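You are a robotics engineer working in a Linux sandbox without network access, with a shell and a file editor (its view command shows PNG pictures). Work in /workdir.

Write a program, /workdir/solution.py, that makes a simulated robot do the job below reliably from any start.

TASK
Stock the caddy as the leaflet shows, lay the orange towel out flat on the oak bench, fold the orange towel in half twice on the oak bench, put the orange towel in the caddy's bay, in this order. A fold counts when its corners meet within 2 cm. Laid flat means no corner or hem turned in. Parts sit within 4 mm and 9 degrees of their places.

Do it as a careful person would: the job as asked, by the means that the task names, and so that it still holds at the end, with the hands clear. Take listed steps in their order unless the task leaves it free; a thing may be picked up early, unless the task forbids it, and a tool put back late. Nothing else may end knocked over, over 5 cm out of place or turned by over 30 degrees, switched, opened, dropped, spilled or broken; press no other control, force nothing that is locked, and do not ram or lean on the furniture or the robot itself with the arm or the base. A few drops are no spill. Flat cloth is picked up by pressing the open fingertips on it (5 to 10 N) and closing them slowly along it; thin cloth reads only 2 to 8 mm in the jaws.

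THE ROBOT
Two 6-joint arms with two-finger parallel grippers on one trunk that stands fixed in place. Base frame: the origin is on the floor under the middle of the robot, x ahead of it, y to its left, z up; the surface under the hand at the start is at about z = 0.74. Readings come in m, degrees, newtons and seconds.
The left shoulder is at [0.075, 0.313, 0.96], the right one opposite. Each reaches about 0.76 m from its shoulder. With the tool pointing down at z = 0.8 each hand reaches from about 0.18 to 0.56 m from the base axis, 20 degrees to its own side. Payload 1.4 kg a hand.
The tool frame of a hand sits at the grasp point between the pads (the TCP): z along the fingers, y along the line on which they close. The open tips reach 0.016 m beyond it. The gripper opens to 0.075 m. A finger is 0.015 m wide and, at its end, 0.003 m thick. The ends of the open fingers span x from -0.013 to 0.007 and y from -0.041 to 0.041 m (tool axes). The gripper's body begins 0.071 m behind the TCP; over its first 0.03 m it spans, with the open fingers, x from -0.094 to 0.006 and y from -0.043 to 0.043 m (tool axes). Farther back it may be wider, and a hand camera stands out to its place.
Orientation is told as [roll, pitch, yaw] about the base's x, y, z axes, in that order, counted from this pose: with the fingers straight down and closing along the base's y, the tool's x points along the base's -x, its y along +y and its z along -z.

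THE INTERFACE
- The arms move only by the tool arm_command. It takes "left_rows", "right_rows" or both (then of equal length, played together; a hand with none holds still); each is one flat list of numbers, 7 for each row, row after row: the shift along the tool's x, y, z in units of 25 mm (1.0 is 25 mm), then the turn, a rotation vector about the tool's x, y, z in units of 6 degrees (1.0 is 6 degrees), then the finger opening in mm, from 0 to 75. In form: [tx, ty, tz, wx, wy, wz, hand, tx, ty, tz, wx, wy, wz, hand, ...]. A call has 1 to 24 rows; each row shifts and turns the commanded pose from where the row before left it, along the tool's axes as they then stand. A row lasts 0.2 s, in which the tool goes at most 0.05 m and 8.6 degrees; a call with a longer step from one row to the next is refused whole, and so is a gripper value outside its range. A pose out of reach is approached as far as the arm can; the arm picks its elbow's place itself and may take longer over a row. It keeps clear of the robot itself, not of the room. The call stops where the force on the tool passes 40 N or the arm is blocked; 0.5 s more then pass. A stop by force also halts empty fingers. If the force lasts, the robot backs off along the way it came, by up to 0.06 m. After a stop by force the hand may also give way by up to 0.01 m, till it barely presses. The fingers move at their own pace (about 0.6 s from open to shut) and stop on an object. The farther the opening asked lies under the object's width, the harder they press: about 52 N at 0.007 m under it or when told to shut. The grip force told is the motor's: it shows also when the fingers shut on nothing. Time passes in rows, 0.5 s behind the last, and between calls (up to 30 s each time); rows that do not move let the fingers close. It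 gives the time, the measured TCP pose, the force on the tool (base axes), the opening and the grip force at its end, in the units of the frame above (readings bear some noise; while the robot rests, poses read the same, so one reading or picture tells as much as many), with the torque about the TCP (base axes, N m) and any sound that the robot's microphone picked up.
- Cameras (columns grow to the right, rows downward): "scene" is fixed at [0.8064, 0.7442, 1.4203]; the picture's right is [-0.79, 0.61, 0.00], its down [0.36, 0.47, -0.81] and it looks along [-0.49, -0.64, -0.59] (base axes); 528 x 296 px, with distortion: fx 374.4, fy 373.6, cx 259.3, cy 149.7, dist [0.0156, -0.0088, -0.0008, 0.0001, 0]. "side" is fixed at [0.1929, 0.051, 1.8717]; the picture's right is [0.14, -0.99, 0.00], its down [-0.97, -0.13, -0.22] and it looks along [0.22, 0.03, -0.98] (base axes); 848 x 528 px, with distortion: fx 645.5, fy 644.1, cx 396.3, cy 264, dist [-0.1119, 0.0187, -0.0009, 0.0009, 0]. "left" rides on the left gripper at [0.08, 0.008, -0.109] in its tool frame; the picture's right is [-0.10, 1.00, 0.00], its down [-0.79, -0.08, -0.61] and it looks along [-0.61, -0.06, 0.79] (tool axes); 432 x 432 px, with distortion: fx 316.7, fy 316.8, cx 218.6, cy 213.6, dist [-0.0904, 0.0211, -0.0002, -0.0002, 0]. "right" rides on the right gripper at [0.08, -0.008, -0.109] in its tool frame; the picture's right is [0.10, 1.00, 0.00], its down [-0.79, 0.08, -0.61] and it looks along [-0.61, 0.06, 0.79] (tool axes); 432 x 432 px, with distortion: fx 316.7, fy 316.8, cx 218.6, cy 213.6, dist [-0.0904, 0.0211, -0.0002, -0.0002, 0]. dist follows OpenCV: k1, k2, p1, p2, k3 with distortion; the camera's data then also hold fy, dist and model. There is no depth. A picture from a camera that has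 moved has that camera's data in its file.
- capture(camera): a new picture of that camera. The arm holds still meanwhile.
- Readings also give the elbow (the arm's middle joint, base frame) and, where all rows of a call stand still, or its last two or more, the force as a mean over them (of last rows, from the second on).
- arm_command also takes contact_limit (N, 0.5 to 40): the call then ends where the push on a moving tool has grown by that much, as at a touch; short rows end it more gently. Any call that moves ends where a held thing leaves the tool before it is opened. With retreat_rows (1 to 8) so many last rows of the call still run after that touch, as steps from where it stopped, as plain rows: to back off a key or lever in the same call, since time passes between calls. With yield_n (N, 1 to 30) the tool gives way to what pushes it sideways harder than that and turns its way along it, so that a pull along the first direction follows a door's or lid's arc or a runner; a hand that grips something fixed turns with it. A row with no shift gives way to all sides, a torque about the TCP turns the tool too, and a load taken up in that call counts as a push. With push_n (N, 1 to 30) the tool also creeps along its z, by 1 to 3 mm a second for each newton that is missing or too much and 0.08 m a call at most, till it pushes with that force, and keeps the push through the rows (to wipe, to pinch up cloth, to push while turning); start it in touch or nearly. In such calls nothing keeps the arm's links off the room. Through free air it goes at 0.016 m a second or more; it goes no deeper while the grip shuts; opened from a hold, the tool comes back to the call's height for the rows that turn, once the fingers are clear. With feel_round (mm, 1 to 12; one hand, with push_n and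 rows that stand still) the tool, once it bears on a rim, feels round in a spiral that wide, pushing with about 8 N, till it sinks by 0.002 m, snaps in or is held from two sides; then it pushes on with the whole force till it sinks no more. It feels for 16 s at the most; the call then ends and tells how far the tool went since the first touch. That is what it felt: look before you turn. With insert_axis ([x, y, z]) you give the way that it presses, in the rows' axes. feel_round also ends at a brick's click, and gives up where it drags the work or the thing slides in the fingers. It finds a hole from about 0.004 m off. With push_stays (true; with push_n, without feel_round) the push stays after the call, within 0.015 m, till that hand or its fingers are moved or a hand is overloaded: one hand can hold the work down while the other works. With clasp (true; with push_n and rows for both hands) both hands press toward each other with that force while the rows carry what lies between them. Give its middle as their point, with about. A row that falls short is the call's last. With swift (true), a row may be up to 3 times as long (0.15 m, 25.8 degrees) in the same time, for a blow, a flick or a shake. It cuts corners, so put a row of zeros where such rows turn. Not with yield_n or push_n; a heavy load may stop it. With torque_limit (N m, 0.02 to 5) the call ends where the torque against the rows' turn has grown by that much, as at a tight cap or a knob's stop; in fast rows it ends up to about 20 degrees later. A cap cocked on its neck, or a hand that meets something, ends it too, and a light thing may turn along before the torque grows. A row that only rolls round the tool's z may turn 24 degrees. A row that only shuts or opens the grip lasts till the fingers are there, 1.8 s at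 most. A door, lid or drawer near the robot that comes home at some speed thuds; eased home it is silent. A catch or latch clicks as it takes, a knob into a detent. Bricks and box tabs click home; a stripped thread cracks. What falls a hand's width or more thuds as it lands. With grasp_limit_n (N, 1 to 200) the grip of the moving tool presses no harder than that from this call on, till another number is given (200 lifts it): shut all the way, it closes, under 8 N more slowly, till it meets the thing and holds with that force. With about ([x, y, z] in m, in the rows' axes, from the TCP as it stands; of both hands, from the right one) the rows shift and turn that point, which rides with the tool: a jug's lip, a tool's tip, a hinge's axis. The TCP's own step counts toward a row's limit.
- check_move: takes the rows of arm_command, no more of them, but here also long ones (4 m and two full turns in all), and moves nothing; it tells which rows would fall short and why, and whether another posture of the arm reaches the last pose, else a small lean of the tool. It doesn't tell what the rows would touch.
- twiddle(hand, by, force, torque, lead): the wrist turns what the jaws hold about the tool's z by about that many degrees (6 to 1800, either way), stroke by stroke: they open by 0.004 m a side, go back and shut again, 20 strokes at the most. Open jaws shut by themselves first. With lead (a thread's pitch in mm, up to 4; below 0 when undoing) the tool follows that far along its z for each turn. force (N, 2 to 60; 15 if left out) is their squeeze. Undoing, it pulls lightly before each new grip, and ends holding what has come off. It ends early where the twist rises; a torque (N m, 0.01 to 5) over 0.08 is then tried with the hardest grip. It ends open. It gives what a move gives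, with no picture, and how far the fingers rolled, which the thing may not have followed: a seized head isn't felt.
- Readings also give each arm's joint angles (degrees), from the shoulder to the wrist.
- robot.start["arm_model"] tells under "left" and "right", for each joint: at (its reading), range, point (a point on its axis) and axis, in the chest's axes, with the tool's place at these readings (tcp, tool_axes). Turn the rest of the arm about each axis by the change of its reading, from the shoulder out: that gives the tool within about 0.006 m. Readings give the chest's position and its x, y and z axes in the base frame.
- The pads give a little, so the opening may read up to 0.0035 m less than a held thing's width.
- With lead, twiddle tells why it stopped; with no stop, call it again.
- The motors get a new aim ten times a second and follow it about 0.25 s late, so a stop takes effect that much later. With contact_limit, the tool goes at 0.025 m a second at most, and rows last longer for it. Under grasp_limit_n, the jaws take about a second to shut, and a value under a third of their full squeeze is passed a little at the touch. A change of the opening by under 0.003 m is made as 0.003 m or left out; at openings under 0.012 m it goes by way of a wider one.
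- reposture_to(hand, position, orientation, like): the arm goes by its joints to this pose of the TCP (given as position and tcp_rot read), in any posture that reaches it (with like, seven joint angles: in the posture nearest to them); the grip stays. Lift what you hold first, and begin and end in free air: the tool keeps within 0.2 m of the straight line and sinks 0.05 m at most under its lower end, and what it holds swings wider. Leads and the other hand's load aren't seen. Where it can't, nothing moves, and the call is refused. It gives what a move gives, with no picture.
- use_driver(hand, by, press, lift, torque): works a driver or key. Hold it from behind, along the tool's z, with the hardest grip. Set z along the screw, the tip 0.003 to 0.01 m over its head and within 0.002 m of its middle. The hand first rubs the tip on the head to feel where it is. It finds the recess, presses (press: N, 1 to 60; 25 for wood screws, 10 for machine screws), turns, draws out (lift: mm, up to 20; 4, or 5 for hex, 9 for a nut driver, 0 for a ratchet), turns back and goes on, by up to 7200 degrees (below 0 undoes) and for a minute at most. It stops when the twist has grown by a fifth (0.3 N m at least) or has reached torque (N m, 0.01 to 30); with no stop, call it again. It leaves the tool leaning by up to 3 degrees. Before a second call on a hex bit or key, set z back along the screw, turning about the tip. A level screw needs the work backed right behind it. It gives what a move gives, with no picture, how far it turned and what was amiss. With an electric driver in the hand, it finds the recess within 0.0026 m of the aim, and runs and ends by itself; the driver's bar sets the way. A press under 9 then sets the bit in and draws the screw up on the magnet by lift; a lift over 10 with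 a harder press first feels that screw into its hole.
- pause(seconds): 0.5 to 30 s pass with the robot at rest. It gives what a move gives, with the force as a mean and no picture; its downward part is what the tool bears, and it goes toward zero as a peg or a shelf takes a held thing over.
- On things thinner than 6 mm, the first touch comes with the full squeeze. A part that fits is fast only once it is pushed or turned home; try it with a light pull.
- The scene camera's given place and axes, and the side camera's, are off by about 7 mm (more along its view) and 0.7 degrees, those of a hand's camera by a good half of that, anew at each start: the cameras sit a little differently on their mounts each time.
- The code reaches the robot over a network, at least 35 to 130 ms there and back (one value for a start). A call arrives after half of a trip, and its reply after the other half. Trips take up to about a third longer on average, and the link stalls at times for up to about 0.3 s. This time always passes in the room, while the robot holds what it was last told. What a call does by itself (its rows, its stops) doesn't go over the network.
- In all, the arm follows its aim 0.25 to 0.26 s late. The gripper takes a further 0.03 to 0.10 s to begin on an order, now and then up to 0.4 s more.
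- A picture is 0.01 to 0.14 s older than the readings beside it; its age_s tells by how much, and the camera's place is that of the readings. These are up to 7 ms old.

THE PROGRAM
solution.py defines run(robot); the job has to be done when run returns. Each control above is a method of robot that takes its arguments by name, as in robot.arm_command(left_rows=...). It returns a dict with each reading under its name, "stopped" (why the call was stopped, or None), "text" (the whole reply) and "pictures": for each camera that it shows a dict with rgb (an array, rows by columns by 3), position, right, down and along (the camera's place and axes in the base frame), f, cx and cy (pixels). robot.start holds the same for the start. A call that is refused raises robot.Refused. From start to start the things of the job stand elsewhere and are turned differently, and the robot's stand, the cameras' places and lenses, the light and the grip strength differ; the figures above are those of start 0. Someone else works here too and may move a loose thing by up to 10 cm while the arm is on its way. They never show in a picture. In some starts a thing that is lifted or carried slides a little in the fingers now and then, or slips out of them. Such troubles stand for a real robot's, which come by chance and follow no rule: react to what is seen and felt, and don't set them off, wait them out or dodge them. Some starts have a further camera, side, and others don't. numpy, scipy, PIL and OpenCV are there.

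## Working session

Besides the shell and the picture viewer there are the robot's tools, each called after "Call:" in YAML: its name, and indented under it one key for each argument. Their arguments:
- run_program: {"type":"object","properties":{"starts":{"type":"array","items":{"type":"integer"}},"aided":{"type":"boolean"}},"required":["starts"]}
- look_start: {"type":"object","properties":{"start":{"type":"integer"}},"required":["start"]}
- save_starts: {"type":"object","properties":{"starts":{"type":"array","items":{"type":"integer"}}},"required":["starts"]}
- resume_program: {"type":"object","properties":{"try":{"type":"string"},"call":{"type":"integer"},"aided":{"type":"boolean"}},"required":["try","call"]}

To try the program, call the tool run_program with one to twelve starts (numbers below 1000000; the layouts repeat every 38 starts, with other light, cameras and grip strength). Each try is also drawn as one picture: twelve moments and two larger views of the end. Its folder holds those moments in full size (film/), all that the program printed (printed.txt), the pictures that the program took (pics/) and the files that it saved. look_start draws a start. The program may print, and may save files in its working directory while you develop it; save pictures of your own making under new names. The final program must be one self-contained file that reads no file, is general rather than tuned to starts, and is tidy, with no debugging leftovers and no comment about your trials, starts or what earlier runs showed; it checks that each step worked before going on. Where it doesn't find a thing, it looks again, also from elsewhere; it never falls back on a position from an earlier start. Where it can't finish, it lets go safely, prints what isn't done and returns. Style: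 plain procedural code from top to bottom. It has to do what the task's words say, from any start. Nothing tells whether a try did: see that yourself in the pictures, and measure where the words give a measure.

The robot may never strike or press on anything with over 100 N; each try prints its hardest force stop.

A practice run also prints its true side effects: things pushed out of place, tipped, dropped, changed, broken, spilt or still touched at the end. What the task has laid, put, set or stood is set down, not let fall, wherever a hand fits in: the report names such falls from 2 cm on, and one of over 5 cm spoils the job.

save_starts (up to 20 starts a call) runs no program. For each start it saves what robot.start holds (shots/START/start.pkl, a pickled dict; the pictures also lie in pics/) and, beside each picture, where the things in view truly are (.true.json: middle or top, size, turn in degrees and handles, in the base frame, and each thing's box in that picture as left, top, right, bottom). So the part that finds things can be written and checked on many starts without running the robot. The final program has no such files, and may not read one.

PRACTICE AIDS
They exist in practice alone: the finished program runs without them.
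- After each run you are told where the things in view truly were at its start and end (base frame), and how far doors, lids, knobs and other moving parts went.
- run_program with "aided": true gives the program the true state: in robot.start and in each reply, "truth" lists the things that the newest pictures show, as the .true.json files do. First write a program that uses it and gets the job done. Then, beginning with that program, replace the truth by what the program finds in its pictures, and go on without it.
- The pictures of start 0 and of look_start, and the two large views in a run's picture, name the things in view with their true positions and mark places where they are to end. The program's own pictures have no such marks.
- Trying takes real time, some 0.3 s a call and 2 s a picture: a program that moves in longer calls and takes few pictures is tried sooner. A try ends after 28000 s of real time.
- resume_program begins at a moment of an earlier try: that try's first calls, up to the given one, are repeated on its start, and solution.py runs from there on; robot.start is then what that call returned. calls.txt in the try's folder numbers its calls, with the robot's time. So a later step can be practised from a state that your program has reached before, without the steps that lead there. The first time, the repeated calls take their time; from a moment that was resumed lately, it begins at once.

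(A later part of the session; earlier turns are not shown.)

```bash
cd /workdir; cat src/towel.py | tail -n +521
```

```text
            merit, *patch = best_patch()
    log('patch', merit, patch)  #dev
    return patch


# ---------------------------------------------------------------- laying flat
# Two corners are pinched, and the towel is hung from them, drawn taut and led down a slope, so that its free end lands
# first. From a heap that leaves a hem straight, and hung by a whole hem the towel lies flat.

CORNER_PINCHES = ((0.05, 0.008), (0.06, 0.012), (0.07, 0.014))
LEAST_SPAN = 0.2
TIME_ALLOWED = 7500


def slope_to(middle, way):
    """The points of the slope on which a hanging towel is laid on the patch, clear of the leaflet and of the bench's edge."""
    top, foot = -0.19, 0.135
    if way[0] > 0.7:
        top = max(top, 0.235 - middle[0])
    if way[0] < -0.7:
        top = next((along for along in np.arange(top, -0.12, 0.005) if gaps(np.array([middle + along * way + side * cross(UP, way) for side in (-0.15, 0.15)]),
                                                                          ("bench", "towel", "tray", "caddy") + SUPPLIES).min() > 0.015), -0.12)
        foot = min(top + 0.325, middle[0] - max(state["front"] + 0.035, 0.25))
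    return [middle + top * way + 0.337 * UP] + [middle + (top + part * (foot - top)) * way + (0.29 - 0.285 * part) * UP for part in (0, 0.25, 0.55, 0.88, 1)]


def plan_hanging(cloth, a, b, ahead, opening, margin):
    """The holds at these two corners, after their merit, and the way that the towel is then laid."""
    plans = [(-math.inf, None, None)]
    for corners, way in (({"left": b, "right": a}, ahead), ({"left": a, "right": b}, -ahead)):
        yaw = bearing(corners["left"] - corners["right"]) - 90
        if abs(wrap(yaw - bearing(ahead))) < 115:
            merit, holds = best_station({hand: hold_options(hand, pinch_places(cloth, corners[hand], yaw - 12 * side, opening, margin), 15, LOW_TILTS, opening)
                                         for hand, side in SIDES.items()})
            across = max(-side * holds[hand][1] for hand, side in SIDES.items())
            plans.append((merit - 0.01 * abs(wrap(yaw - bearing(ahead))) - 100 * max(0.0, across - 0.18), holds, way))
    return max(plans, key=lambda plan: plan[0])


def hang_and_lay(holds, way, middle, ahead, opening):
    """Hangs the towel from the holds and lays it on the patch, the held hem facing that way."""
    chord, start = (holds["left"] - holds["right"])[:3], (holds["left"] + holds["right"])[:3] / 2
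    span, turn = np.linalg.norm(chord), wrap(bearing(ahead) + 90 - bearing(chord))
    turns = {hand: np.clip(wrap(hold[3] + turn - bearing(ahead)), -50, 50) + bearing(ahead) - hold[3] for hand, hold in holds.items()}
    slope, left = slope_to(middle, way), cross(UP, ahead)

    def pair(point, width, part=1.0):
        return station({hand: np.array([*(point + side * width / 2 * heading(bearing(chord) + part * turn)), holds[hand][3] + part * turns[hand], 25, 0]) for hand, side in SIDES.items()})

    pivot = np.array([0.42, 0.6 * middle[1], CLOTH_Z])
    done = carry([pair(start + min(1.0, 2 * part) * (pivot - start) + height * UP, span - 0.01 * part, part)
                  for part, height in ((0.0, 0.06), (0.25, 0.16), (0.5, 0.23), (0.75, 0.28), (1.0, 0.31))] + [pair(slope[0], span - 0.01)], EMPTY, 0.02)
    snap('hung', ('scene',))  #dev
    if done:
        top = pair(slope[0], span + 0.02)
        for wanted in np.arange(span, 0.45, 0.012):
            lead([{hand: shifted(top[hand], side * (wanted - span - 0.02) / 2 * left) for hand, side in SIDES.items()}], touching=True)
            taut = np.linalg.norm((hold_now("left") - hold_now("right"))[:3])
            log('span', round(wanted, 3), round(taut, 4), width_now('left'), width_now('right'))  #dev
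            if wanted - taut > 0.011 or not has_cloth(holds, EMPTY):
                break
        snap('taut', ('scene',))  #dev
        done = carry([pair(point, min(taut, SIDE)) for point in slope[1:]], -1, 0.02)
        snap('lain', ('scene',))  #dev
    if done:
        release({hand: side * left for hand, side in SIDES.items()}, opening, 0.022, way)
    else:
        put_down(holds)
    note_towel(middle, ahead)


def on_caddy(points):
    return gap_to_box(state["things"]["caddy"], CADDY_HALF, CADDY_TOP, points).min() < 0


def draw_out(cloth, facing, middle, opening, margin):
    """One hand takes the corner that faces this way and draws the towel out long across the patch. False if it catches nothing."""
    plans = []
    for turn in (0, 90, 180, 270):
        corner = cloth["outline"][np.argmax(cloth["outline"] @ heading(facing + turn))]
        corner = corner + (CADDY_FLOOR - BENCH_Z) * UP * on_caddy(corner[None])
        for hand in OTHER:
            merit, hold = hold_options(hand, pinch_places(cloth, corner, bearing(corner - ARM_BASE[hand]), opening, margin), 15, LOW_TILTS, opening)[0]
            plans.append((min(merit, 0.1 * merit) - 0.01 * turn, hand, hold))
    _, hand, hold = max(plans, key=lambda plan: plan[0])
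    log('draw out', hand, hold.round(3))  #dev
    if not pinch({hand: hold}, opening, 8, np.zeros(3), THINNEST):
        return False
    way = heading(90 * SIDES[hand])
    points = [np.minimum(point, [1, 0.19 if hand == "right" else 1, 2]) for point in slope_to(np.array([0.42, *middle[1:]]), way)]
    slope = [np.array([*point, bearing(point - ARM_BASE[hand]), 20, 0]) for point in points]
    lifted = [shifted(hold, part * (slope[0] - hold)[:3] * [1, 1, 0] + height * UP) for part, height in ((0, 0.08), (0.1, 0.22), (0.3, 0.32))]
    if carry([station({hand: step}) for step in lifted + slope], EMPTY, 0.02):
        release({hand: way}, opening)
    else:
        put_down([hand])
    note_towel(middle)
    return True


def corner_pairs(cloth, facing, shunned):
    """Pairs of corners to hang the towel by, after their faults: whole hems, best the far one, and the outermost corners to each side.

    Those that face the shunned way are the worse by its length."""
    pairs = [(fault + np.interp(cross(unit(b - a), UP)[0], (-1, 0, 1), (2, 4, 0)), a, b) for fault, a, b in whole_hems(cloth)]
    points = np.array([corner["at"] for corner in corners_of(cloth)] if len(corners_of(cloth)) > 2 else cloth["outline"])
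    for quarter in range(4):
        ends = [points[np.argmax(points @ np.array([heading(facing + 90 * quarter + side) for side in (-wide, wide)]).T, axis=0)] for wide in (45, 65, 85)]
        pairs += [(11 + 2 * quarter, a, b) for a, b in ends if np.linalg.norm(b - a) > LEAST_SPAN][:1]
    return sorted(((fault + np.linalg.norm(shunned) * (cross(unit(b - a), UP) @ unit(shunned) > 0.7), a, b) for fault, a, b in pairs), key=lambda pair: pair[0])


def plan_laying(cloth, facing, shunned, missed, ahead, opening, margin):
    """The best holds to hang the towel by, and the way to lay it, or None if the hands can't well take any. Pairs that were missed come last."""
    plans = []
    for fault, a, b in corner_pairs(cloth, facing, shunned):
        fault += 4 * sum(np.linalg.norm((a + b) / 2 - place) < 0.04 for place in missed[1:])
        if not plans or 0.3 * GOOD - fault > max(plan[0] for plan in plans):
            merit, holds, way = plan_hanging(cloth, a, b, ahead, opening, margin)
            plans += [(min(merit, 0.3 * merit) - fault, holds, way)] * bool(merit > -5)
            log('pair', round(fault, 1), a[:2].round(3), b[:2].round(3), round(merit, 1), holds and {h[0]: v[[0, 1, 3, 4]].round(3).tolist() for h, v in holds.items()})  #dev
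    return max(plans, key=lambda plan: plan[0], default=(0, None, None))[1:]


def is_ready(cloth, middle, ahead, passes):
    """Whether the towel lies flat on its patch, with room round it to be folded. Less is asked with each pass that was made."""
    planned, room = (gaps(points, ("bench", "towel", "leaflet")).min() for points in (patch_points(middle, ahead), cloth["outline"]))
    log('room', round(planned, 3), round(room, 3), round(cloth["outline"][:, 0].min() - state["front"], 3))  #dev
    return (is_flat(cloth) and cloth["area"] > (1.008 - 0.003 * passes) * SIDE ** 2 and np.linalg.norm(cloth["middle"] - middle) < 0.04
            and room > min(planned - 0.01, 0.024) - 0.002 * passes and cloth["outline"][:, 0].min() > state["front"] - 0.012 - 0.002 * passes
            and all(room_for(hand, hold, PINCHES[1]["opening"]) > 0 for hand, hold in far_holds(cloth, PINCHES[1]).items()))


def pinch_top_layer(hand, hold):
    """Pinches the upper of two layers alone: wider where the jaws catch nothing, narrower where they catch both. Gives what pinch gives."""
    opening = 0.04
    for _ in range(4):
        felt = pinch({hand: hold}, opening, 7, np.zeros(3), THINNEST)
        log('top layer', hand, opening, width_now(hand))  #dev
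        if felt and width_now(hand) < 0.0058:
            return felt
        if felt:
            log('THICK')  #dev
            release({hand: np.zeros(3)}, opening)
        opening += -0.005 if felt else 0.004
    return {}


def open_strip(cloth, middle, ahead):
    """Hangs the once folded towel by the near corners of its top layer alone, and lays it on the patch."""
    box, felt = box_of(cloth), {}
    first = int(np.argmin(box[:, 0] + np.roll(box[:, 0], -1)))
    merit, holds, way = plan_hanging(cloth, box[first], box[(first + 1) % 4], ahead, 0.044, 0.014)
    log('open strip', round(merit, 1), holds)  #dev
    for hand, hold in holds.items() if merit > -5 else ():
        felt.update(pinch_top_layer(hand, hold))
        if hand not in felt:
            break
    if len(felt) == 2:
        snap('pinched', ('scene',))  #dev
        hang_and_lay(felt, way, middle, ahead, 0.05)
    elif felt:
        release({hand: np.zeros(3) for hand in felt}, 0.044)


def time_left():
    """The part of the time allowed that is left."""
    return max(0.0, 1 - state["reply"]["time"] / TIME_ALLOWED)


def lay_flat(middle, ahead):
    """Spreads the towel on the patch. Gives it as it is then seen, or None. The hem last held is shunned, the more so the less it has helped."""
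    missed, held, opened, area, stalls = [], np.zeros(3), -9, 0.0, 0
    for count in range(20):
        cloth = see_towel()
        if not cloth or is_ready(cloth, middle, ahead, count):
            return cloth
        if not time_left():
            break
        if not missed:
            stalls, area = (stalls + 1) * (cloth["area"] < min(area + 0.06 * SIDE ** 2, 0.9 * SIDE ** 2)), cloth["area"]
        if count > opened + 2 and shows_as(cloth, (0.13, 0.28), (0.2, 0.35), 0.9, 0.035):
            open_strip(cloth, middle, ahead)
            missed, held, opened = [], np.zeros(3), count
            continue
        opening, margin = CORNER_PINCHES[len(missed) % 3]
        holds, way = plan_laying(cloth, 15 + 90 * (count - len(missed)), (6 + 8 * stalls) * held, missed, ahead, opening, margin)
        if not holds or len(missed) > 3 or cloth["area"] < 0.32 * SIDE ** 2:
            missed, held = [] if draw_out(cloth, 225 + 90 * (count - len(missed)), middle, opening, margin) else missed + [cloth["middle"]], np.zeros(3)
        elif felt := pinch(holds, opening, 8, np.zeros(3), THINNEST):
            snap('pinched', ('scene',))  #dev
            hang_and_lay(felt, way, middle, ahead, 0.05)
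            missed, held = [], way
        else:
            missed.append((holds["left"] + holds["right"])[:3] / 2)
    return None


# ---------------------------------------------------------------- folding
# A hem is pinched across, with the outer finger on the bench just beyond it, so that only a curl stands in the jaws.
# It is carried over in an arc, and the hand leans on to lay that curl out flat.

PLY = 0.006
# The three legs of a hem's way: rows of the part of the way and the height above its end.
ARC = (((0.14, 0.045), (0.37, 0.08), (0.63, 0.08), (0.84, 0.05)), ((0.97, 0.012),), ((1.0, 0.0),))
# By the number of layers: the opening, the push, how far beyond the hem the outer fingertip stands and how much lower than the inner one,
# how far the hand leans over as it closes and as it lays the hem down, and the least that the shut jaws read when they hold all the layers.
PINCHES = {1: {"opening": 0.048, "push": 7, "beyond": 0.005, "step": 0.0035, "scoop": 0, "lean": 35, "least": THINNEST},
           2: {"opening": 0.054, "push": 12, "beyond": 0.006, "step": 0.0075, "scoop": 0, "lean": 12, "least": 0.0035},
           4: {"opening": 0.074, "push": 11, "beyond": 0.008, "step": 0.013, "scoop": 32, "lean": 0, "least": 0.0116}}


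def leaning(yaw, way, angle):
    """The lean that lays the hand over toward the way."""
    return -angle * float(heading(yaw + 90) @ way)


def edge_options(hand, cloth, points, outward, twists, how):
    """Holds across the towel's edge at one of these points and with one of these twists, the first liked best."""
    opening, places = how["opening"], []
    for rank, point in enumerate(points):
        edge = point + np.clip(depth_in(cloth, [point])[0], -0.01, 0.01) * outward
        for order, twist in enumerate(twists):
            out = heading(bearing(outward) + twist)
            middle = np.array([*(edge + (how["beyond"] / (out @ outward) - opening / 2) * out)[:2], BENCH_Z + how["step"] / 2])
            places += [(0.8 * rank + 0.6 * order, middle, yaw, leaning(yaw, out, math.degrees(how["step"] / opening))) for yaw in wrap(bearing(out) + np.array([-90, 90]))]
    options = hold_options(hand, places, 10, LOW_TILTS, opening, how["push"])
    return sorted(((merit - 0.15 * (how["scoop"] - scoop_for(hand, hold, opening, how["push"], -outward, how["scoop"])), hold) for merit, hold in options), key=lambda option: -option[0])


def pinch_hem(holds, inward, how):
    return pinch(holds, how["opening"], how["push"], inward, how["least"], how["scoop"])


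def mirrored(vector, way):
    return vector - 2 * (vector @ way) * way


def arc(holds, ends, way, lean, parts):
    """The stations on which the hands carry a hem over to the ends, turning and leaning with it."""
    stations = []
    for part, height in parts:
        wishes = {}
        for hand, hold in holds.items():
            yaw = hold[3] + part * wrap(bearing(mirrored(heading(hold[3]), way)) - hold[3])
            wishes[hand] = np.array([*(hold[:3] + part * (ends[hand] - hold[:3]) + height * UP), yaw, min(hold[4], 20), leaning(yaw, way, lean * part)])
        stations.append(station(wishes))
    return stations


def edges_at(corner, outward, aside, farther=False):
    """Stretches of the two edges that meet in this corner, rows of two ends and the way outward. Those farther off, if asked for, come first."""
    near = [(corner - 0.008 * aside, corner - 0.05 * aside, outward), (corner - 0.006 * outward, corner - 0.036 * outward, aside)]
    across = corner - (SIDE / 2 + 0.003) * aside
    return [(corner - 0.05 * aside, corner - 0.12 * aside, outward), (across - 0.006 * outward, across - 0.036 * outward, -aside)] * farther + near


def lay_hem(holds, ends, way, how, edges):
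    """Carries the held hem to lie at the ends, and lets go of it. Twice on the way each hand looks at the edges that it is to meet, and follows them.

    Gives how far these had moved, or None if the hem was lost."""
    moved = {hand: np.zeros(3) for hand in holds}
    for parts, step, most in zip(ARC, (0.015, 0.01, 0.006), (0.04, 0.008, 0)):
        stations = arc(holds, {hand: end + moved[hand] for hand, end in ends.items()}, way, how["lean"], parts)
        if not carry(stations, 0.6 * how["least"], step):
            return put_down(holds)
        for hand in holds if most else ():
            view, change = look(hand), np.zeros(3)
            for start, end, outward in edges[hand]:
                change += edge_shift(view, start + moved[hand] + change, end + moved[hand] + change, outward) * outward
            moved[hand] += np.clip(change, -most, most)
        if most: snap('over' if most > 0.02 else 'low', ('scene',))  #dev
    for hand, hold in stations[-1].items():
        settle(hand, hold_pose(off_trunk(hand, hold))[0], 0.002)
        log('down', hand, np.round(hold_now(hand), 4), np.round(hold, 4), moved[hand].round(4))  #dev
    snap('down', ('scene',))  #dev
    release({hand: way for hand in holds}, how["opening"] + 0.012, 0.03, rise=0.006 * (len(holds) > 1))
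    return moved


def sides_of(cloth):
    """Of the flat towel, for each hand: the near corner, the far corner and the way outward to that side; and the way from far to near."""
    box = box_of(cloth)
    near, far = (dict(zip(("right", "left"), sorted(part, key=lambda corner: corner[1]))) for part in np.split(box[np.argsort(box[:, 0])], 2))
    return near, far, {hand: unit(far[hand] - far[OTHER[hand]]) for hand in far}, unit(sum(near.values()) - sum(far.values()))


def far_holds(cloth, how):
    """The holds across the far corners of the flat towel."""
    _, far, outward, way = sides_of(cloth)
    merit, holds = best_station({hand: edge_options(hand, cloth, far[hand] - np.outer((0.01, 0.025, 0.045), outward[hand]), -way, side * np.array([45, 37, 55, 30]), how)
                                 for hand, side in SIDES.items()})
    log('far', round(merit, 1), holds)  #dev
    return holds


def fold_once(cloth, misses):
    """Both hands take the far corners and lay them on the near ones. Gives where these then lie, or None.

    The top layer is laid a little to the right: it is the inner one of the second fold, and then comes out longer on the left.
    A thick curl in the left jaws opens out to the left, which is allowed for."""
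    near, far, outward, way = sides_of(cloth)
    how = dict(PINCHES[1], opening=PINCHES[1]["opening"] + 0.006 * misses)
    log('fold1')  #dev
    holds = pinch_hem(far_holds(cloth, how), way, how)
    if not holds:
        return None
    log('holds', holds); snap('1pinched', ('scene',))  #dev
    curl = 0.007 * (width_now("left") > 0.0031)
    aims = {"left": 0.004 * way + (0.006 + curl) * outward["right"], "right": 0.010 * way + (0.012 + curl) * outward["right"]}
    ends = {hand: np.append((near[hand] + mirrored(hold[:3] - far[hand], way) + aims[hand])[:2], hold[2] + 2 * PLY) for hand, hold in holds.items()}
    note_towel(cloth["middle"] + SIDE / 4 * way, way, (SIDE / 4, SIDE / 2))
    moved = lay_hem(holds, ends, way, how, {hand: edges_at(corner, way, outward[hand]) for hand, corner in near.items()})
    return moved and {hand: corner + moved[hand] - 0.002 * (way + outward[hand]) for hand, corner in near.items()}


def fold_again(cloth, corners, misses):
    """One hand takes the strip's left end, near its loose corners, and lays these on the corners at its right end.

    Gives the outer corner of the lower half, in a list, or None."""
    (taken, (_, leftward)), (met, ways) = corner_of(cloth, heading(180)), corner_of(cloth, heading(-90))
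    way, near, plans = unit(met - taken), ways[1], []
    (upper, _), (lower, outer) = bounds(corners["left"], ways), bounds(corners["right"], ways)
    how = dict(PINCHES[2], opening=PINCHES[2]["opening"] + 0.006 * misses)
    for hand in OTHER:
        merit, hold = edge_options(hand, cloth, taken - np.outer((0.042, 0.06, 0.078), near), leftward, (0, -12, 12), how)[0]
        ends = [(cost, met + mirrored(hold[:3] - taken, way) + 0.025 * UP, hold[3], leaning(hold[3], way, lean)) for cost, lean in ((0, how["lean"]), (1, 0))]
        plans.append((min(merit, hold_options(hand, ends, 10, LOW_TILTS)[0][0]) + 2 * (hand == "left"), hand, hold))
    log('fold2', how['opening'], [(round(p[0], 1), p[1], p[2].round(3)) for p in plans])  #dev
    _, hand, hold = max(plans, key=lambda plan: plan[0])
    park(OTHER[hand])
    holds = pinch_hem({hand: hold}, way, how)
    if not holds:
        return None
    log('holds', holds); snap('2pinched', ('scene',))  #dev
    note_towel(cloth["middle"] + SIDE / 4 * way, way, (SIDE / 4, SIDE / 4))
    state["hems"], outer[2] = way, BENCH_Z + PLY
    end = lower + mirrored(holds[hand][:3] - upper, way) - 0.004 * way
    moved = lay_hem(holds, {hand: np.append(end[:2], holds[hand][2] + 4 * PLY)}, way, how, {hand: edges_at(outer, way, near, True)})
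    return moved and [outer + moved[hand] - 0.002 * (way + near)]


# ---------------------------------------------------------------- stowing
# The folded towel is pinched across the side where its four hems lie, so that none of them can slide. It hangs from there,
# is carried over the supplies and led down a ramp into the bay, so that its last fold lands first.

HANGING = 0.16
RAMP = ((0.0, 0.19, 0), (-0.08, 0.17, 0), (-0.085, 0.135, 0), (-0.04, 0.085, 0), (0.005, 0.04, 0), (0.02, 0.024, 0))


def bay_middle():
    caddy = state["things"]["caddy"]
    return np.array([*(caddy["at"] + caddy["axes"][:, :2] @ BAY_MIDDLE[:2])[:2], CADDY_FLOOR])


def hem_options(cloth):
    """The right hand's holds across the four hems of the folded towel, and the way that these face."""
    corner, (outward, near) = corner_of(cloth, state["hems"])
    return edge_options("right", cloth, [corner - 0.078 * near], outward, (0,), PINCHES[4]), outward


def shove(cloth):
    """Sets the open fingers on the folded towel and slides it to the left, away from the supplies."""
    start, shift = np.array([*cloth["middle"][:2], BENCH_Z + PINCHES[4]["step"]]), 0.09 * heading(90)
    options = [(hand, np.array([*start, yaw, tilt, 0])) for yaw in (0, -20, 20, -40, 40) for tilt in sorted(LOW_TILTS, key=abs) for hand in ("right", "left")]
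    hand, hold = best_of(options, lambda option: (ease(option[0], shifted(option[1], part * shift), 0.07) for part in (0, 1)))[1]
    log('shove', hand, hold.round(3))  #dev
    park(OTHER[hand])
    if touch_down(hand, hold, 0.07, 5):
        rub({hand: [shifted(hold_now(hand), part * shift) for part in np.linspace(0, 1, 16)[1:]]}, 5)
        note_towel(start + shift, half=(SIDE / 4, SIDE / 4))
    lead([{hand: above(hold_now(hand), 0.05)}], 0.008)


def ramp_into_bay(hold, turn, way, aside):
    """The holds on the ramp, after their merit. Each keeps the tilt with which the towel was taken as far as the arm's reach lets it."""
    merits, ramp = [], []
    for ahead, height, lean in RAMP:
        steps = [np.array([*(bay_middle() + ahead * way + aside * cross(UP, way) + height * UP), hold[3] + turn, hold[4] + more, leaning(hold[3] + turn, way, lean)]) for more in (0, 6, -6, 12, -12, 21, 30)]
        merit, step = best_of(steps, lambda step: [min(GOOD, merit + 2, 4 * merit + 2) - (0.06 + 0.003 / height) * abs(step[4] - hold[4])
                                                   for merit in [ease("right", step, PINCHES[4]["opening"] if height < 0.03 else 0.04)]])
        merits.append(merit)
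        ramp.append(step)
    return min(merits), ramp


def plan_stowing(cloth):
    """The right hand's way with the folded towel: the holds from its hems up, those on the ramp, and the way that the hems face now and then."""
    (options, outward), along, plans = hem_options(cloth), bearing(state["things"]["caddy"]["axes"][:, 0]), []
    for merit, hold in options:
        lifted = [shifted(hold, height * UP - back * outward) * [1, 1, 1, 1, 1, 0] for back, height in ((0.03, 0.08), (0.05, 0.17))]
        merit, aside = min(merit, 2 * ease("right", lifted[-1]) + 4), (hold[:3] - box_of(cloth).mean(0)) @ cross(UP, outward)
        for quarter in range(4):
            way = heading(along + 90 * quarter)
            turn = wrap(bearing(way) - bearing(outward))
            if abs(turn) < 120 and merit + GOOD > max((plan[0] for plan in plans), default=-math.inf):
                least, ramp = ramp_into_bay(hold, turn, way, aside)
                plans.append((merit + least - 0.01 * abs(turn) - 2 * (quarter % 2), [hold] + lifted, ramp, way))
    merit, holds, ramp, way = max(plans, key=lambda plan: plan[0])
    log('stow', round(merit, 1), holds[0].round(3), way.round(2), ramp[-1].round(3), [step[4] for step in ramp])  #dev
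    return holds, ramp, outward, way


def over_supplies(start, end):
    """The stations on which the hanging towel passes over the supplies that stand between these two holds."""
    line = np.linspace(start[:2], end[:2], 20)
    tops = [CADDY_FLOOR + HEIGHTS[name] for name in SUPPLIES if np.linalg.norm(line - hole_of(name)[:2], axis=1).min() < 0.125]
    return [station({"right": np.array([*point, max(tops) + HANGING, start[3], start[4], 0])}, (0, -15, 15, -30, 30, -50, 50)) for point in line[[0, 10, 19]]] if tops else []


def stow(cloth, misses):
    """The right hand carries the twice folded towel into the caddy's bay. False if it doesn't catch all the layers."""
    (hold, *lifted), ramp, outward, way = plan_stowing(cloth)
    least = PINCHES[2]["least"]
    park("left")
    if not pinch_hem({"right": hold}, -outward, dict(PINCHES[4], least=PINCHES[4]["least"] - 0.0004 * misses)):
        return False
    snap('3pinched', ('scene',))  #dev
    done = carry([{"right": step} for step in lifted], least, touching=False)
    snap('3up', ('scene',))  #dev
    done = done and carry(over_supplies(lifted[-1], ramp[0]) + [{"right": ramp[0]}], least, 0.02, False)
    if done and carry([{"right": step} for step in ramp[1:]], least, 0.01):
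        settle("right", hold_pose(ramp[-1])[0], 0.002)
        log('move', 'r', 0, '', np.round(tool_now('right')[0], 4), np.round((tool_now('right')[0] - hold_pose(ramp[-1])[0]) * 1000, 1), round(width_now('right') * 1000, 1))  #dev
        snap('3down', ('scene',))  #dev
        release({"right": way}, PINCHES[4]["opening"])
        note_towel(bay_middle(), way, (SIDE / 4, SIDE / 4))
        state["hems"] = way
    else:
        put_down(["right"])
    return True


def see_stowed():
    """The towel as the right hand sees it in the bay, or None."""
    park("left")
    state["grip"]["right"] = 75.0
    views = [look_at("right", bay_middle(), turn, tilt, 0.33) for turn, tilt in ((0, -15), (-50, -10), (50, -10))]
    return cloth_map([view for view in views if view], bay_middle(), CADDY_FLOOR + 2 * PLY) if any(views) else None


def in_bay(cloth):
    reach = np.abs(((cloth["outline"] - bay_middle()) @ state["things"]["caddy"]["axes"])[:, :2]).max(0)
    log('bay', (reach - BAY_HALF).round(3))  #dev
    return (reach < BAY_HALF + 0.006).all()


def is_strip(cloth):
    """Whether the towel shows as folded in half, corner on corner."""
    return shows_as(cloth, (0.144, SIDE - 0.017), (0.168, SIDE + 0.022)) and not creased(cloth, 0.026)


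def is_packet(cloth):
    """Whether the towel shows as folded in half twice, corner on corner."""
    return shows_as(cloth, 0.135, 0.185) and not creased(cloth, 0.034)
```

```bash
cd /workdir; for r in $(ls runs | cut -d_ -f1 | sort -u | tail -22); do n=$(ls -d runs/${r}_* | wc -l); echo -n "$r n=$n: "; for d in runs/${r}_*; do grep -h 'END real' $d/log.txt 2>/dev/null | awk '{printf "%s/%s ", $1, $5}'; done; echo; done; sed -n 255,268p src/towel.py; nproc
```

```text
023 n=1: 410/542 
024 n=1: 412/481 
025 n=1: 410/185 
026 n=1: 415/207 
027 n=1: 369/311 
028 n=1: 482/331 
029 n=1: 486/335 
030 n=1: 407/318 
031 n=1: 459/471 
032 n=1: 0/39 
033 n=4: 1881/4147 1426/2901 1448/2986 1572/3210 
034 n=12: 1773/4652 1777/4332 1765/4589 1774/4524 1827/4712 1793/4618 1180/2369 1826/4351 1750/4563 1437/3103 1289/2533 1190/2425 
035 n=12: 208/401 1755/3509 1777/3376 1294/2713 1838/3820 1581/3068 1761/3750 1742/3448 1337/2867 1773/3974 1792/3918 1326/2666 
036 n=1: 
037 n=1: 
038 n=12: 1793/3291 1759/3033 1752/3298 1768/3402 1817/3533 1805/3661 1760/3246 1821/3221 565/782 1785/3410 1787/3520 1778/3372 
039 n=1: 127/214 
040 n=3: 25/143 14/128 25/142 
041 n=12: 2151/4286 825/1216 2114/3410 2120/4434 2117/4339 2198/4832 2146/4653 2105/4563 2140/4501 2139/4262 2165/4618 2153/4877 
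042 n=12: 444/641 2508/5590 2377/4949 2187/4941 2526/5848 2506/5647 2642/5787 2525/5545 2439/5305 2524/5746 2580/5754 2579/6091 
043 n=12: 1755/3810 1749/3717 1783/3620 1676/3216 1718/3780 202/263 1719/3797 1799/3695 1694/3731 1729/3674 1702/4116 1745/3711 
044 n=12: 1206/3927 1157/3992 911/2889 963/3160 884/2690 932/2907 887/2685 886/2677 1110/3674 1020/3040 929/2966 1159/3667 
    reach = within_reach(hand, pose)
    if reach > -8 and hold[2] < BENCH_Z + 0.012 and to_trunk(pose) < 0.04:
        q = read_joints(hand, *pose)
        reach = min(reach, to_trunk(pose_for(hand, q + give_of(hand, TIP, push + 2, q))) / 0.002)
    return min(reach, room_for(hand, hold, opening) / 0.003 - 2, GOOD) if reach > -8 else reach


def best_of(candidates, merits):
    """The first of the candidates whose least merit is the highest, after that merit."""
    best = -math.inf, None
    for candidate in candidates:
        least = GOOD
        for merit in merits(candidate):
            least = min(least, merit)
2
```

```bash
cd /workdir; cat src/move.py
```

```text
# ---------------------------------------------------------------- moving
# Rows are steps from the commanded pose, which is kept in state["aim"]. Friction holds each joint back by its
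# lag, so the aim leads by that much along the way the joint last turned.

LAG = np.array([0.3, 0.8, 0.55, 0.4, 0.35, 0.35])
STIFFNESS = np.radians([80, 80, 80, 10, 10, 10])
BACKLASH = np.array([0.1, 0, 0, 0, 0, 0])
STILL = [0.0] * 6


def read_pose(hand):
    reply = state["reply"]
    return np.array(reply[hand + "_position"]), Rotation.from_euler("xyz", reply[hand + "_tcp_rot"], degrees=True).as_matrix() @ TOOL_DOWN


def joints_now(hand):
    return joints_for(hand, *read_pose(hand)) + state["loose"][hand]


def tool_now(hand):
    return true_pose(hand, joints_now(hand))


def width_now(hand):
    return state["reply"][hand + "_grip_width"]


def play(rows, **options):
    """Plays rows, a list for each hand; tells why they were stopped, if they were."""
    for first in range(0, len(next(iter(rows.values()))), 24):
        flat = {hand + "_rows": [float(x) for row in part[first:first + 24] for x in row] for hand, part in rows.items()}
        before = {hand: joints_now(hand) for hand in rows}
        state["reply"] = state["robot"].arm_command(**flat, **options)
        for hand in rows:
            state["loose"][hand] = np.clip(before[hand] - joints_for(hand, *read_pose(hand)), -BACKLASH, BACKLASH)
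        if state["reply"]["stopped"] or "out of reach" in state["reply"]["text"]:
            for hand in rows:
                state["aim"][hand] = read_pose(hand)
                if re.search(hand + " hand out of reach[^(]*\\([^)]*robot's body", state["reply"]["text"]):
                    state["refused"][hand] += [tool_now(hand)] * (not was_refused(hand, tool_now(hand)))
            return state["reply"]["stopped"] or "out of reach"
    return None


def command(paths, touching=False, opening=None):
    """Leads each hand through its list of joint readings; the lists are equally long. The fingers go evenly to the opening, if one is given."""
    aims, runs = {}, {}
    for hand, path in paths.items():
        last, way, runs[hand] = joints_now(hand), state["way"][hand], np.zeros(6)
        aims[hand] = [state["aim"][hand]]
        for q in path:
            moving = np.abs(q - last) > 0.06
            turned = np.where(moving, np.sign(q - last), way)
            runs[hand] = np.where(turned == way, runs[hand], 0) + np.abs(q - last) * moving
            way, last = turned, np.where(moving, q, last)
            aims[hand].append(pose_for(hand, q + LAG * way))
        state["way"][hand], state["aim"][hand] = way, aims[hand][-1]
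    rows = {hand: [] for hand in paths}
    for k in range(len(path)):
        steps = {hand: (a[k + 1][0] - a[k][0], rotvec(a[k][1].T @ a[k + 1][1])) for hand, a in aims.items()}
        count = max(int(max(np.linalg.norm(shift) / 0.048, np.linalg.norm(turn) / 0.145)) + 1 for shift, turn in steps.values())
        for hand, (shift, turn) in steps.items():
            for part in range(count):
                axes = aims[hand][k][1] @ rot(turn * part / count)
                rows[hand].append([*(shift @ axes / count / 0.025), *(np.degrees(turn) / count / 6), state["grip"][hand]])
    for hand in paths:
        rows[hand].append(STILL + [state["grip"][hand]])
        if opening is not None:
            rows[hand] = [row[:6] + [1000 * width] for row, width in zip(rows[hand], np.linspace(np.clip(width_now(hand), 0, 0.075), opening, len(rows[hand])))]
            state["grip"][hand] = 1000 * opening
    stopped = play(rows)
    for hand, path in paths.items():
        if not stopped and not touching:
            state["loose"][hand] = np.where(runs[hand] > 0.6, -BACKLASH * state["way"][hand], state["loose"][hand])
            q, aimed = joints_now(hand), joints_for(hand, *state["aim"][hand])
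            missed = np.linalg.norm(pose_for(hand, q)[0] - pose_for(hand, path[-1])[0]) > 0.02
            state["aim"][hand] = pose_for(hand, np.where((runs[hand] > 0.4) | missed, q + LAG * state["way"][hand], aimed))
        log('move', hand[0], len(rows[hand]), 't' * touching, np.round(tool_now(hand)[0], 4), np.round((tool_now(hand)[0] - true_pose(hand, path[-1])[0]) * 1000, 1), round(width_now(hand) * 1000, 1), stopped or '', extra())  #dev
    return stopped


def set_grip(hands, opening, **options):
    for hand in hands:
        state["grip"][hand] = opening * 1000.0
    return play({hand: [STILL + [opening * 1000.0]] for hand in hands}, **options)


def levers(hand, point, q=None):
    """How a point of the tool moves for each degree of each joint."""
    q = joints_now(hand) if q is None else q
    places = np.array([p + R @ point for p, R in (pose_for(hand, q + 0.1 * e) for e in np.eye(7, 6, -1))])
    return (places[1:] - places[0]).T / 0.1


def aim_at(hand, q, count=1):
    """Takes the aim to these joint readings in so many rows. Gives how far the tool went."""
    before, start, rows = joints_now(hand), tool_now(hand)[0], []
    count = max(count, steps_between(state["aim"][hand], pose_for(hand, q), 0.03))
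    for between in np.linspace(joints_for(hand, *state["aim"][hand]), q, count + 1)[1:]:
        (p, R), aim = state["aim"][hand], pose_for(hand, between)
        rows.append([*((aim[0] - p) @ R / 0.025), *(np.degrees(rotvec(R.T @ aim[1])) / 6), state["grip"][hand]])
        state["aim"][hand] = aim
    play({hand: rows + [STILL + [state["grip"][hand]]]})
    turned = joints_now(hand) - before
    state["way"][hand] = np.where(np.abs(turned) > 0.08, np.sign(turned), state["way"][hand])
    log('nudge', hand[0], np.round((tool_now(hand)[0] - start) * 1000, 1), np.round(state['reply'][hand + '_contact_force'], 1), state['reply']['stopped'] or '')  #dev
    return tool_now(hand)[0] - start


def nudge(hand, down, aside=(0, 0, 0)):
    """Lowers the aim by a small step and shifts it with the least turn of the joints. Gives how far the tool went."""
    p, R = state["aim"][hand]
    point = state["held"][hand]["at"] if state["held"][hand] else np.zeros(3)
    return aim_at(hand, joints_for(hand, p - down * UP, R) + np.linalg.pinv(levers(hand, point)) @ aside)


def give_of(hand, point, force, q=None):
    """How far the joints give when the tool's point bears straight down with this force."""
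    return -force * np.degrees(levers(hand, point, q)[2]) / STIFFNESS


def bearing_down(hand, point, force):
    """The aim, as joint readings, at which the tool's point bears straight down with this force."""
    turns = give_of(hand, point, force)
    return joints_now(hand) + turns + np.clip(turns, -LAG, LAG)


def press(hand, point, force):
    """Bears down on what the tool's point touches. Gives how far the tool went."""
    return aim_at(hand, bearing_down(hand, point, force), 2)


def relax(hand):
    """Gives way to the force on the tool, for when the robot has moved the aim by itself."""
    for _ in range(4):
        state["aim"][hand], force = read_pose(hand), np.array(state["reply"][hand + "_contact_force"])
        if np.linalg.norm(force) < 4.5:
            return
        aim_at(hand, joints_for(hand, *read_pose(hand)) + 0.6 * np.degrees(force @ levers(hand, np.zeros(3))) / STIFFNESS, 2)
    state["aim"][hand] = read_pose(hand)


def poses_between(a, b, count):
    turn = rotvec(a[1].T @ b[1])
    return [(a[0] + (b[0] - a[0]) * k / count, a[1] @ rot(turn * k / count)) for k in range(1, count + 1)]


def steps_between(a, b, step):
    return int(max(np.linalg.norm(b[0] - a[0]) / step, np.linalg.norm(rotvec(a[1].T @ b[1])) / 0.12)) + 1


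def straight(hand, a, b, step):
    return [read_joints(hand, *pose) for pose in poses_between(a, b, steps_between(a, b, step))]


def by_joints(hand, a, b, step):
    count = int(max(np.abs(b - a).max() / 6.5, np.linalg.norm(pose_for(hand, a)[0] - pose_for(hand, b)[0]) / step)) + 1
    return [a + (b - a) * k / count for k in range(1, count + 1)]


def slide(hand, goal, step=0.02):
    """Moves the tool in a straight line."""
    return command({hand: straight(hand, tool_now(hand), goal, step)})


def settle(hand, place, within):
    """Corrects the tool's place till it is within so much of the one wanted."""
    for _ in range(6):
        off = place - tool_now(hand)[0]
        if np.linalg.norm(off * [1, 1, 0.6]) < within:
            break
        nudge(hand, 0.0, np.clip(off, -0.004, 0.004))


def look(hand):
    picture = state["robot"].capture(camera=hand)
    view = hand_view(hand, picture["pictures"][hand], width_now(hand))
    view["joints"] = view["joints"] + state["loose"][hand]
    place_view(view)
    keep(view, picture)  #dev
    return view


# ---------------------------------------------------------------- keeping clear

ENVELOPES = {"yellow": [(0.078, 0.012), (0.108, 0.0165)], "white": [(0.086, 0.016)], "red": [(0.074, 0.025), (0.086, 0.017), (0.128, 0.005)],
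             "blue": [(0.09, 0.018), (0.128, 0.0105)], "pink": [(0.108, 0.011)], "purple": [(0.055, 0.0135), (0.084, 0.0085)], "green": [(0.056, 0.026)]}
HAND_BALLS = np.array([[-0.044, 0, -0.125, 0.04], [0.088, 0, -0.118, 0.026], [-0.005, 0, -0.003, 0.02]]
                      + [[x, side * y, z, r] for side in (-1, 1) for x, y, z, r in ((-0.045, 0.075, -0.07, 0.03), (-0.06, 0.02, -0.04, 0.022))])
HAND_HULL = np.array([[x, side * y, z] for side in (-1, 1) for y, z, xs in ((0.065, -0.06, (-0.094, -0.043, 0.008)), (0.065, -0.12, (-0.094, 0.008)), (0.054, -0.022, (-0.055, 0.008)),
                                                                          (0.043, 0.016, (-0.015, 0.008)), (0.006, -0.124, (0.05, 0.1))) for x in xs])
WALL_Y = -0.6


@functools.lru_cache(None)
def gripper_balls(millimetres):
    """The gripper as balls in tool axes, rows of place and radius: first the two blades, then the rest."""
    half, blades = millimetres / 2000.0, []
    for back in np.linspace(0, 0.058, 7):
        low, high = max(-0.09, -0.009 - 1.45 * back), 0.007 - 0.09 * back
        for s in np.linspace(-1, 1, 2 + int((high - low) / 0.016)):
            thick = 0.003 + back * (0.12 + 0.26 * (1 - s * s))
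            blades += [[(low + high + s * (high - low)) / 2, side * y, 0.016 - back, 0.0] for side in (-1, 1) for y in (half, half + thick)]
    outer = max(0.046, half + 0.024)
    rest = [[x, y, z, 0.004] for x in (-0.09, -0.067, -0.044, -0.021, 0.002) for y in np.linspace(-outer, outer, 9) for z in (-0.066, -0.097)]
    rest += [[x, y, -0.048, 0.004] for x in (-0.07, -0.044, -0.018) for y in (-outer, -half - 0.014, half + 0.014, outer)]
    rest += [[-0.044, 0, z, 0.042] for z in (-0.125, -0.16, -0.19)] + [[x, 0, -0.128, 0.009] for x in (0.0, 0.015, 0.03, 0.045, 0.06)]
    return np.array(blades), np.array(rest + [[0.088, 0, -0.118, 0.03]])


def supply_balls(thing):
    angle = np.linspace(0, 2 * math.pi, 8, endpoint=False)
    heights = np.linspace(0, HEIGHTS[thing["name"]], 6)
    radii = [next(r for top, r in ENVELOPES[thing["name"]] if top >= h - 1e-6) for h in heights]
    own = np.array([[r * math.cos(a), r * math.sin(a), h] for h, r in zip(heights, radii) for a in angle])
    return np.column_stack([thing["at"] + own @ thing["axes"].T, np.zeros(len(own))])


def outside(a, b):
    """Distance from a body, given the distances beyond two of its faces that meet squarely."""
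    return np.hypot(np.maximum(a, 0), np.maximum(b, 0)) + np.minimum(np.maximum(a, b), 0)


def gap_to_supply(thing, points):
    own = (points - thing["at"]) @ thing["axes"]
    out = np.hypot(own[:, 0], own[:, 1])
    return np.min([outside(out - r, np.maximum(own[:, 2] - top, -own[:, 2])) for top, r in ENVELOPES[thing["name"]]], axis=0)


def gap_to_box(thing, half, top, points):
    own = np.abs((points - thing["at"]) @ thing["axes"])
    return outside(outside(own[:, 0] - half[0], own[:, 1] - half[1]), points[:, 2] - top)


def gaps(points, without=()):
    """Distance of each point from all that stands about, but for what is named in without."""
    found = [points[:, 1] - WALL_Y, outside(points[:, 0] - 0.14, points[:, 2] - 0.93)]
    if "bench" not in without:
        found.append(points[:, 2] - BENCH_Z)
    for name, thing in state["things"].items():
        if name in without:
            continue
        if name in PROFILES:
            found.append(gap_to_supply(thing, points))
        elif name == "leaflet":
            x, y, z = ((points - thing["at"]) @ thing["axes"]).T
            face = np.max([z * math.cos(LEAFLET_SLOPE) - x * math.sin(LEAFLET_SLOPE), z - LEAFLET_TOP, x - 0.22], axis=0)
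            found.append(outside(face, np.abs(y) - LEAFLET_HALF) - 0.006)
        elif name == "caddy":
            in_bay = np.min(BAY_HALF - np.abs(((points - thing["at"]) @ thing["axes"])[:, :2] - BAY_MIDDLE[:2]), axis=1)
            found.append(np.maximum(gap_to_box(thing, CADDY_HALF, CADDY_TOP, points), np.minimum(in_bay, points[:, 2] - CADDY_FLOOR)))
        else:
            half, top = (TRAY_HALF, TRAY_TOP) if name == "tray" else (thing["half"], thing["top"])
            found.append(gap_to_box(thing, half, top, points))
    return np.min(found, axis=0)


def arm_parts(hand, pose, q):
    """The elbow, the wrist, and the way of the link beyond the wrist."""
    out = heading(q[0])
    upper, link = (math.sin(a) * out + math.cos(a) * UP for a in np.radians([q[1], q[1] + q[2] + q[3]]))
    return ARM_BASE[hand] + SHOULDER_OUT * out + UPPER_ARM * upper, pose[0] - pose[1] @ WRIST_TO_TCP - WRIST_LINK * link, link


def arm_balls(hand, q):
    """The forearm, the wrist's motors and the gripper as a few balls, rows of place and radius."""
    p, R = pose_for(hand, q)
    elbow, wrist, link = arm_parts(hand, (p, R), q)
    hinge = cross(link, heading(q[0] + 90))
    arm = [[*(elbow + part * (wrist - elbow)), 0.05] for part in (0, 0.25, 0.5, 0.75)]
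    arm += [[*(wrist + along * link + out * hinge), r] for along, out, r in ((0, 0, 0.055), (0.037, 0.06, 0.035), (0.074, 0.006, 0.036), (0.074, 0.066, 0.038))]
    return np.vstack([arm, np.column_stack([p + HAND_BALLS[:, :3] @ R.T, HAND_BALLS[:, 3]])])


def apart(a, b):
    """The distance between two sets of balls."""
    return float((np.linalg.norm(a[:, None, :3] - b[:, :3], axis=2) - a[:, None, 3] - b[:, 3]).min())


def to_trunk(pose):
    """How far the hand is from where the robot stops it short of the rail that runs across its front."""
    x, _, z = (pose[0] + HAND_HULL @ pose[1].T).T
    return float(np.minimum(outside(x - 0.161, z - 0.872), outside(x - 0.045, z - 1.0)).min())


def clearance(hand, pose, opening, held=None, without=(), q=None):
    """The least distance of the hand, its forearm and what it holds from anything else."""
    p, R = pose
    balls = np.vstack(gripper_balls(round(opening * 1000)) + ((supply_balls(held),) if held else ()))
    elbow, wrist, _ = arm_parts(hand, pose, joints_for(hand, p, R) if q is None else q)
    points = np.vstack([p + balls[:, :3] @ R.T, wrist + np.linspace(0, 0.8, 5)[:, None] * (elbow - wrist)])
    camera = points[len(balls) - (len(supply_balls(held)) if held else 0) - 1]
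    own_arm = np.linalg.norm((camera - ARM_BASE[hand])[:2]) - 0.085
    return min(float((gaps(points, without) - np.append(balls[:, 3], [0.045] * 5)).min()), own_arm, 1.5 * to_trunk(pose))


def was_refused(hand, pose):
    """Whether the robot has stopped the hand short of its own body in much this pose, or above it."""
    return any(np.linalg.norm((pose[0] - p)[:2]) < 0.025 and pose[0][2] < p[2] + 0.004 and np.trace(R.T @ pose[1]) > 2.98 for p, R in state["refused"][hand])


def within_reach(hand, pose):
    """The degrees that the joints have left in this pose; below zero it can't be taken."""
    return min(joint_margin(read_joints(hand, *pose)), joints_for(hand, *pose)[2] - JOINT_LOW[2] + 6, -1.5 if was_refused(hand, pose) else math.inf)


def raised(hand, pose, z):
    """The pose at height z or above, drawn toward the arm as far as its reach needs."""
    p = np.array([pose[0][0], pose[0][1], max(z, pose[0][2])])
    for _ in range(12):
        if z <= pose[0][2] or within_reach(hand, (p, pose[1])) > 0:
            break
        p = p + 0.015 * unit((ARM_BASE[hand] - p) * [1, 1, 0])
    return p, pose[1]


def travel(hand, goal, without=()):
    """Takes the hand to the goal by the lowest way that keeps clear of everything."""
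    start, held = tool_now(hand), state["held"][hand]
    opening, step = max(width_now(hand), state["grip"][hand] / 1000.0), 0.028 if held else 0.04
    ends = [(pose[0], clearance(hand, pose, opening, held, without)) for pose in (start, goal)]
    best, other = None, arm_balls(OTHER[hand], joints_now(OTHER[hand]))
    for lift in np.arange(0, 0.25, 0.03):
        z = min(start[0][2], goal[0][2]) + lift
        up, over = raised(hand, start, z), raised(hand, goal, z)
        first, second = read_joints(hand, *up), read_joints(hand, *over)
        path = straight(hand, start, up, 0.02) + [first] if z > start[0][2] + 0.005 else []
        path += by_joints(hand, first, second, step)
        path += [second] + straight(hand, over, goal, 0.02) if z > goal[0][2] + 0.005 else [read_joints(hand, *goal)]
        spare = 1.0
        for q in by_halves(path):
            pose = true_pose(hand, q)
            need = min([0.025] + [gap + 0.25 * np.linalg.norm(pose[0] - p) for p, gap in ends]) - 0.003
            spare = min(spare, clearance(hand, pose, opening, held, without, q) - need, (joint_margin(q) + 3) / 500, apart(arm_balls(hand, q), other) - 0.008)
        if best is None or spare > best[0]:
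            best = spare, path
        if spare >= 0:
            break
    log('travel', hand[0], round(lift, 2), round(best[0], 3), np.round([e[1] for e in ends], 3))  #dev
    return command({hand: best[1]})


def by_halves(path):
    return path + [(a + b) / 2 for a, b in zip(path, path[1:])]


def park(hand):
    side = np.sign(ARM_BASE[hand][1])
    if side * tool_now(hand)[0][1] < 0.36 or tool_now(hand)[0][2] < 0.93:
        travel(hand, (np.array([0.29, side * 0.39, 0.97]), tool_axes(side * 15, 0)))


def lookout(hand, target, turn, tilt, distance):
    """A clear pose from which the hand's camera sees the target, near the wanted turn from the arm's way, tilt and distance."""
    place, _ = mount_of(hand)
    yaw, best = bearing(target - ARM_BASE[hand]), None
    options = [(abs(more) + 0.7 * abs(lean) + 200 * farther + 40 * (1 - part), more, lean, farther, part) for more in (0, 10, 20, 30, 40)
               for lean in (0, -12, 12) for farther in (0, 0.04, 0.09, 0.15) for part in (1.0, 0.5)]
    for _, more, lean, farther, part in sorted(options):
        R = tool_axes(yaw + part * turn, tilt + more, lean)
        pose = target - R @ (place + (distance + farther) * unit([-0.38, -0.04 * np.sign(place[1]), 0.92])), R
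        if within_reach(hand, pose) > 2 and clearance(hand, pose, state["grip"][hand] / 1000.0, state["held"][hand]) > state["berth"]:
            best = pose
            break
    return best


def look_at(hand, target, turn=0, tilt=0, distance=0.28):
    pose = lookout(hand, np.asarray(target, float), turn, tilt, distance)
    if pose is None:
        return None
    travel(hand, pose)
    return look(hand)
```

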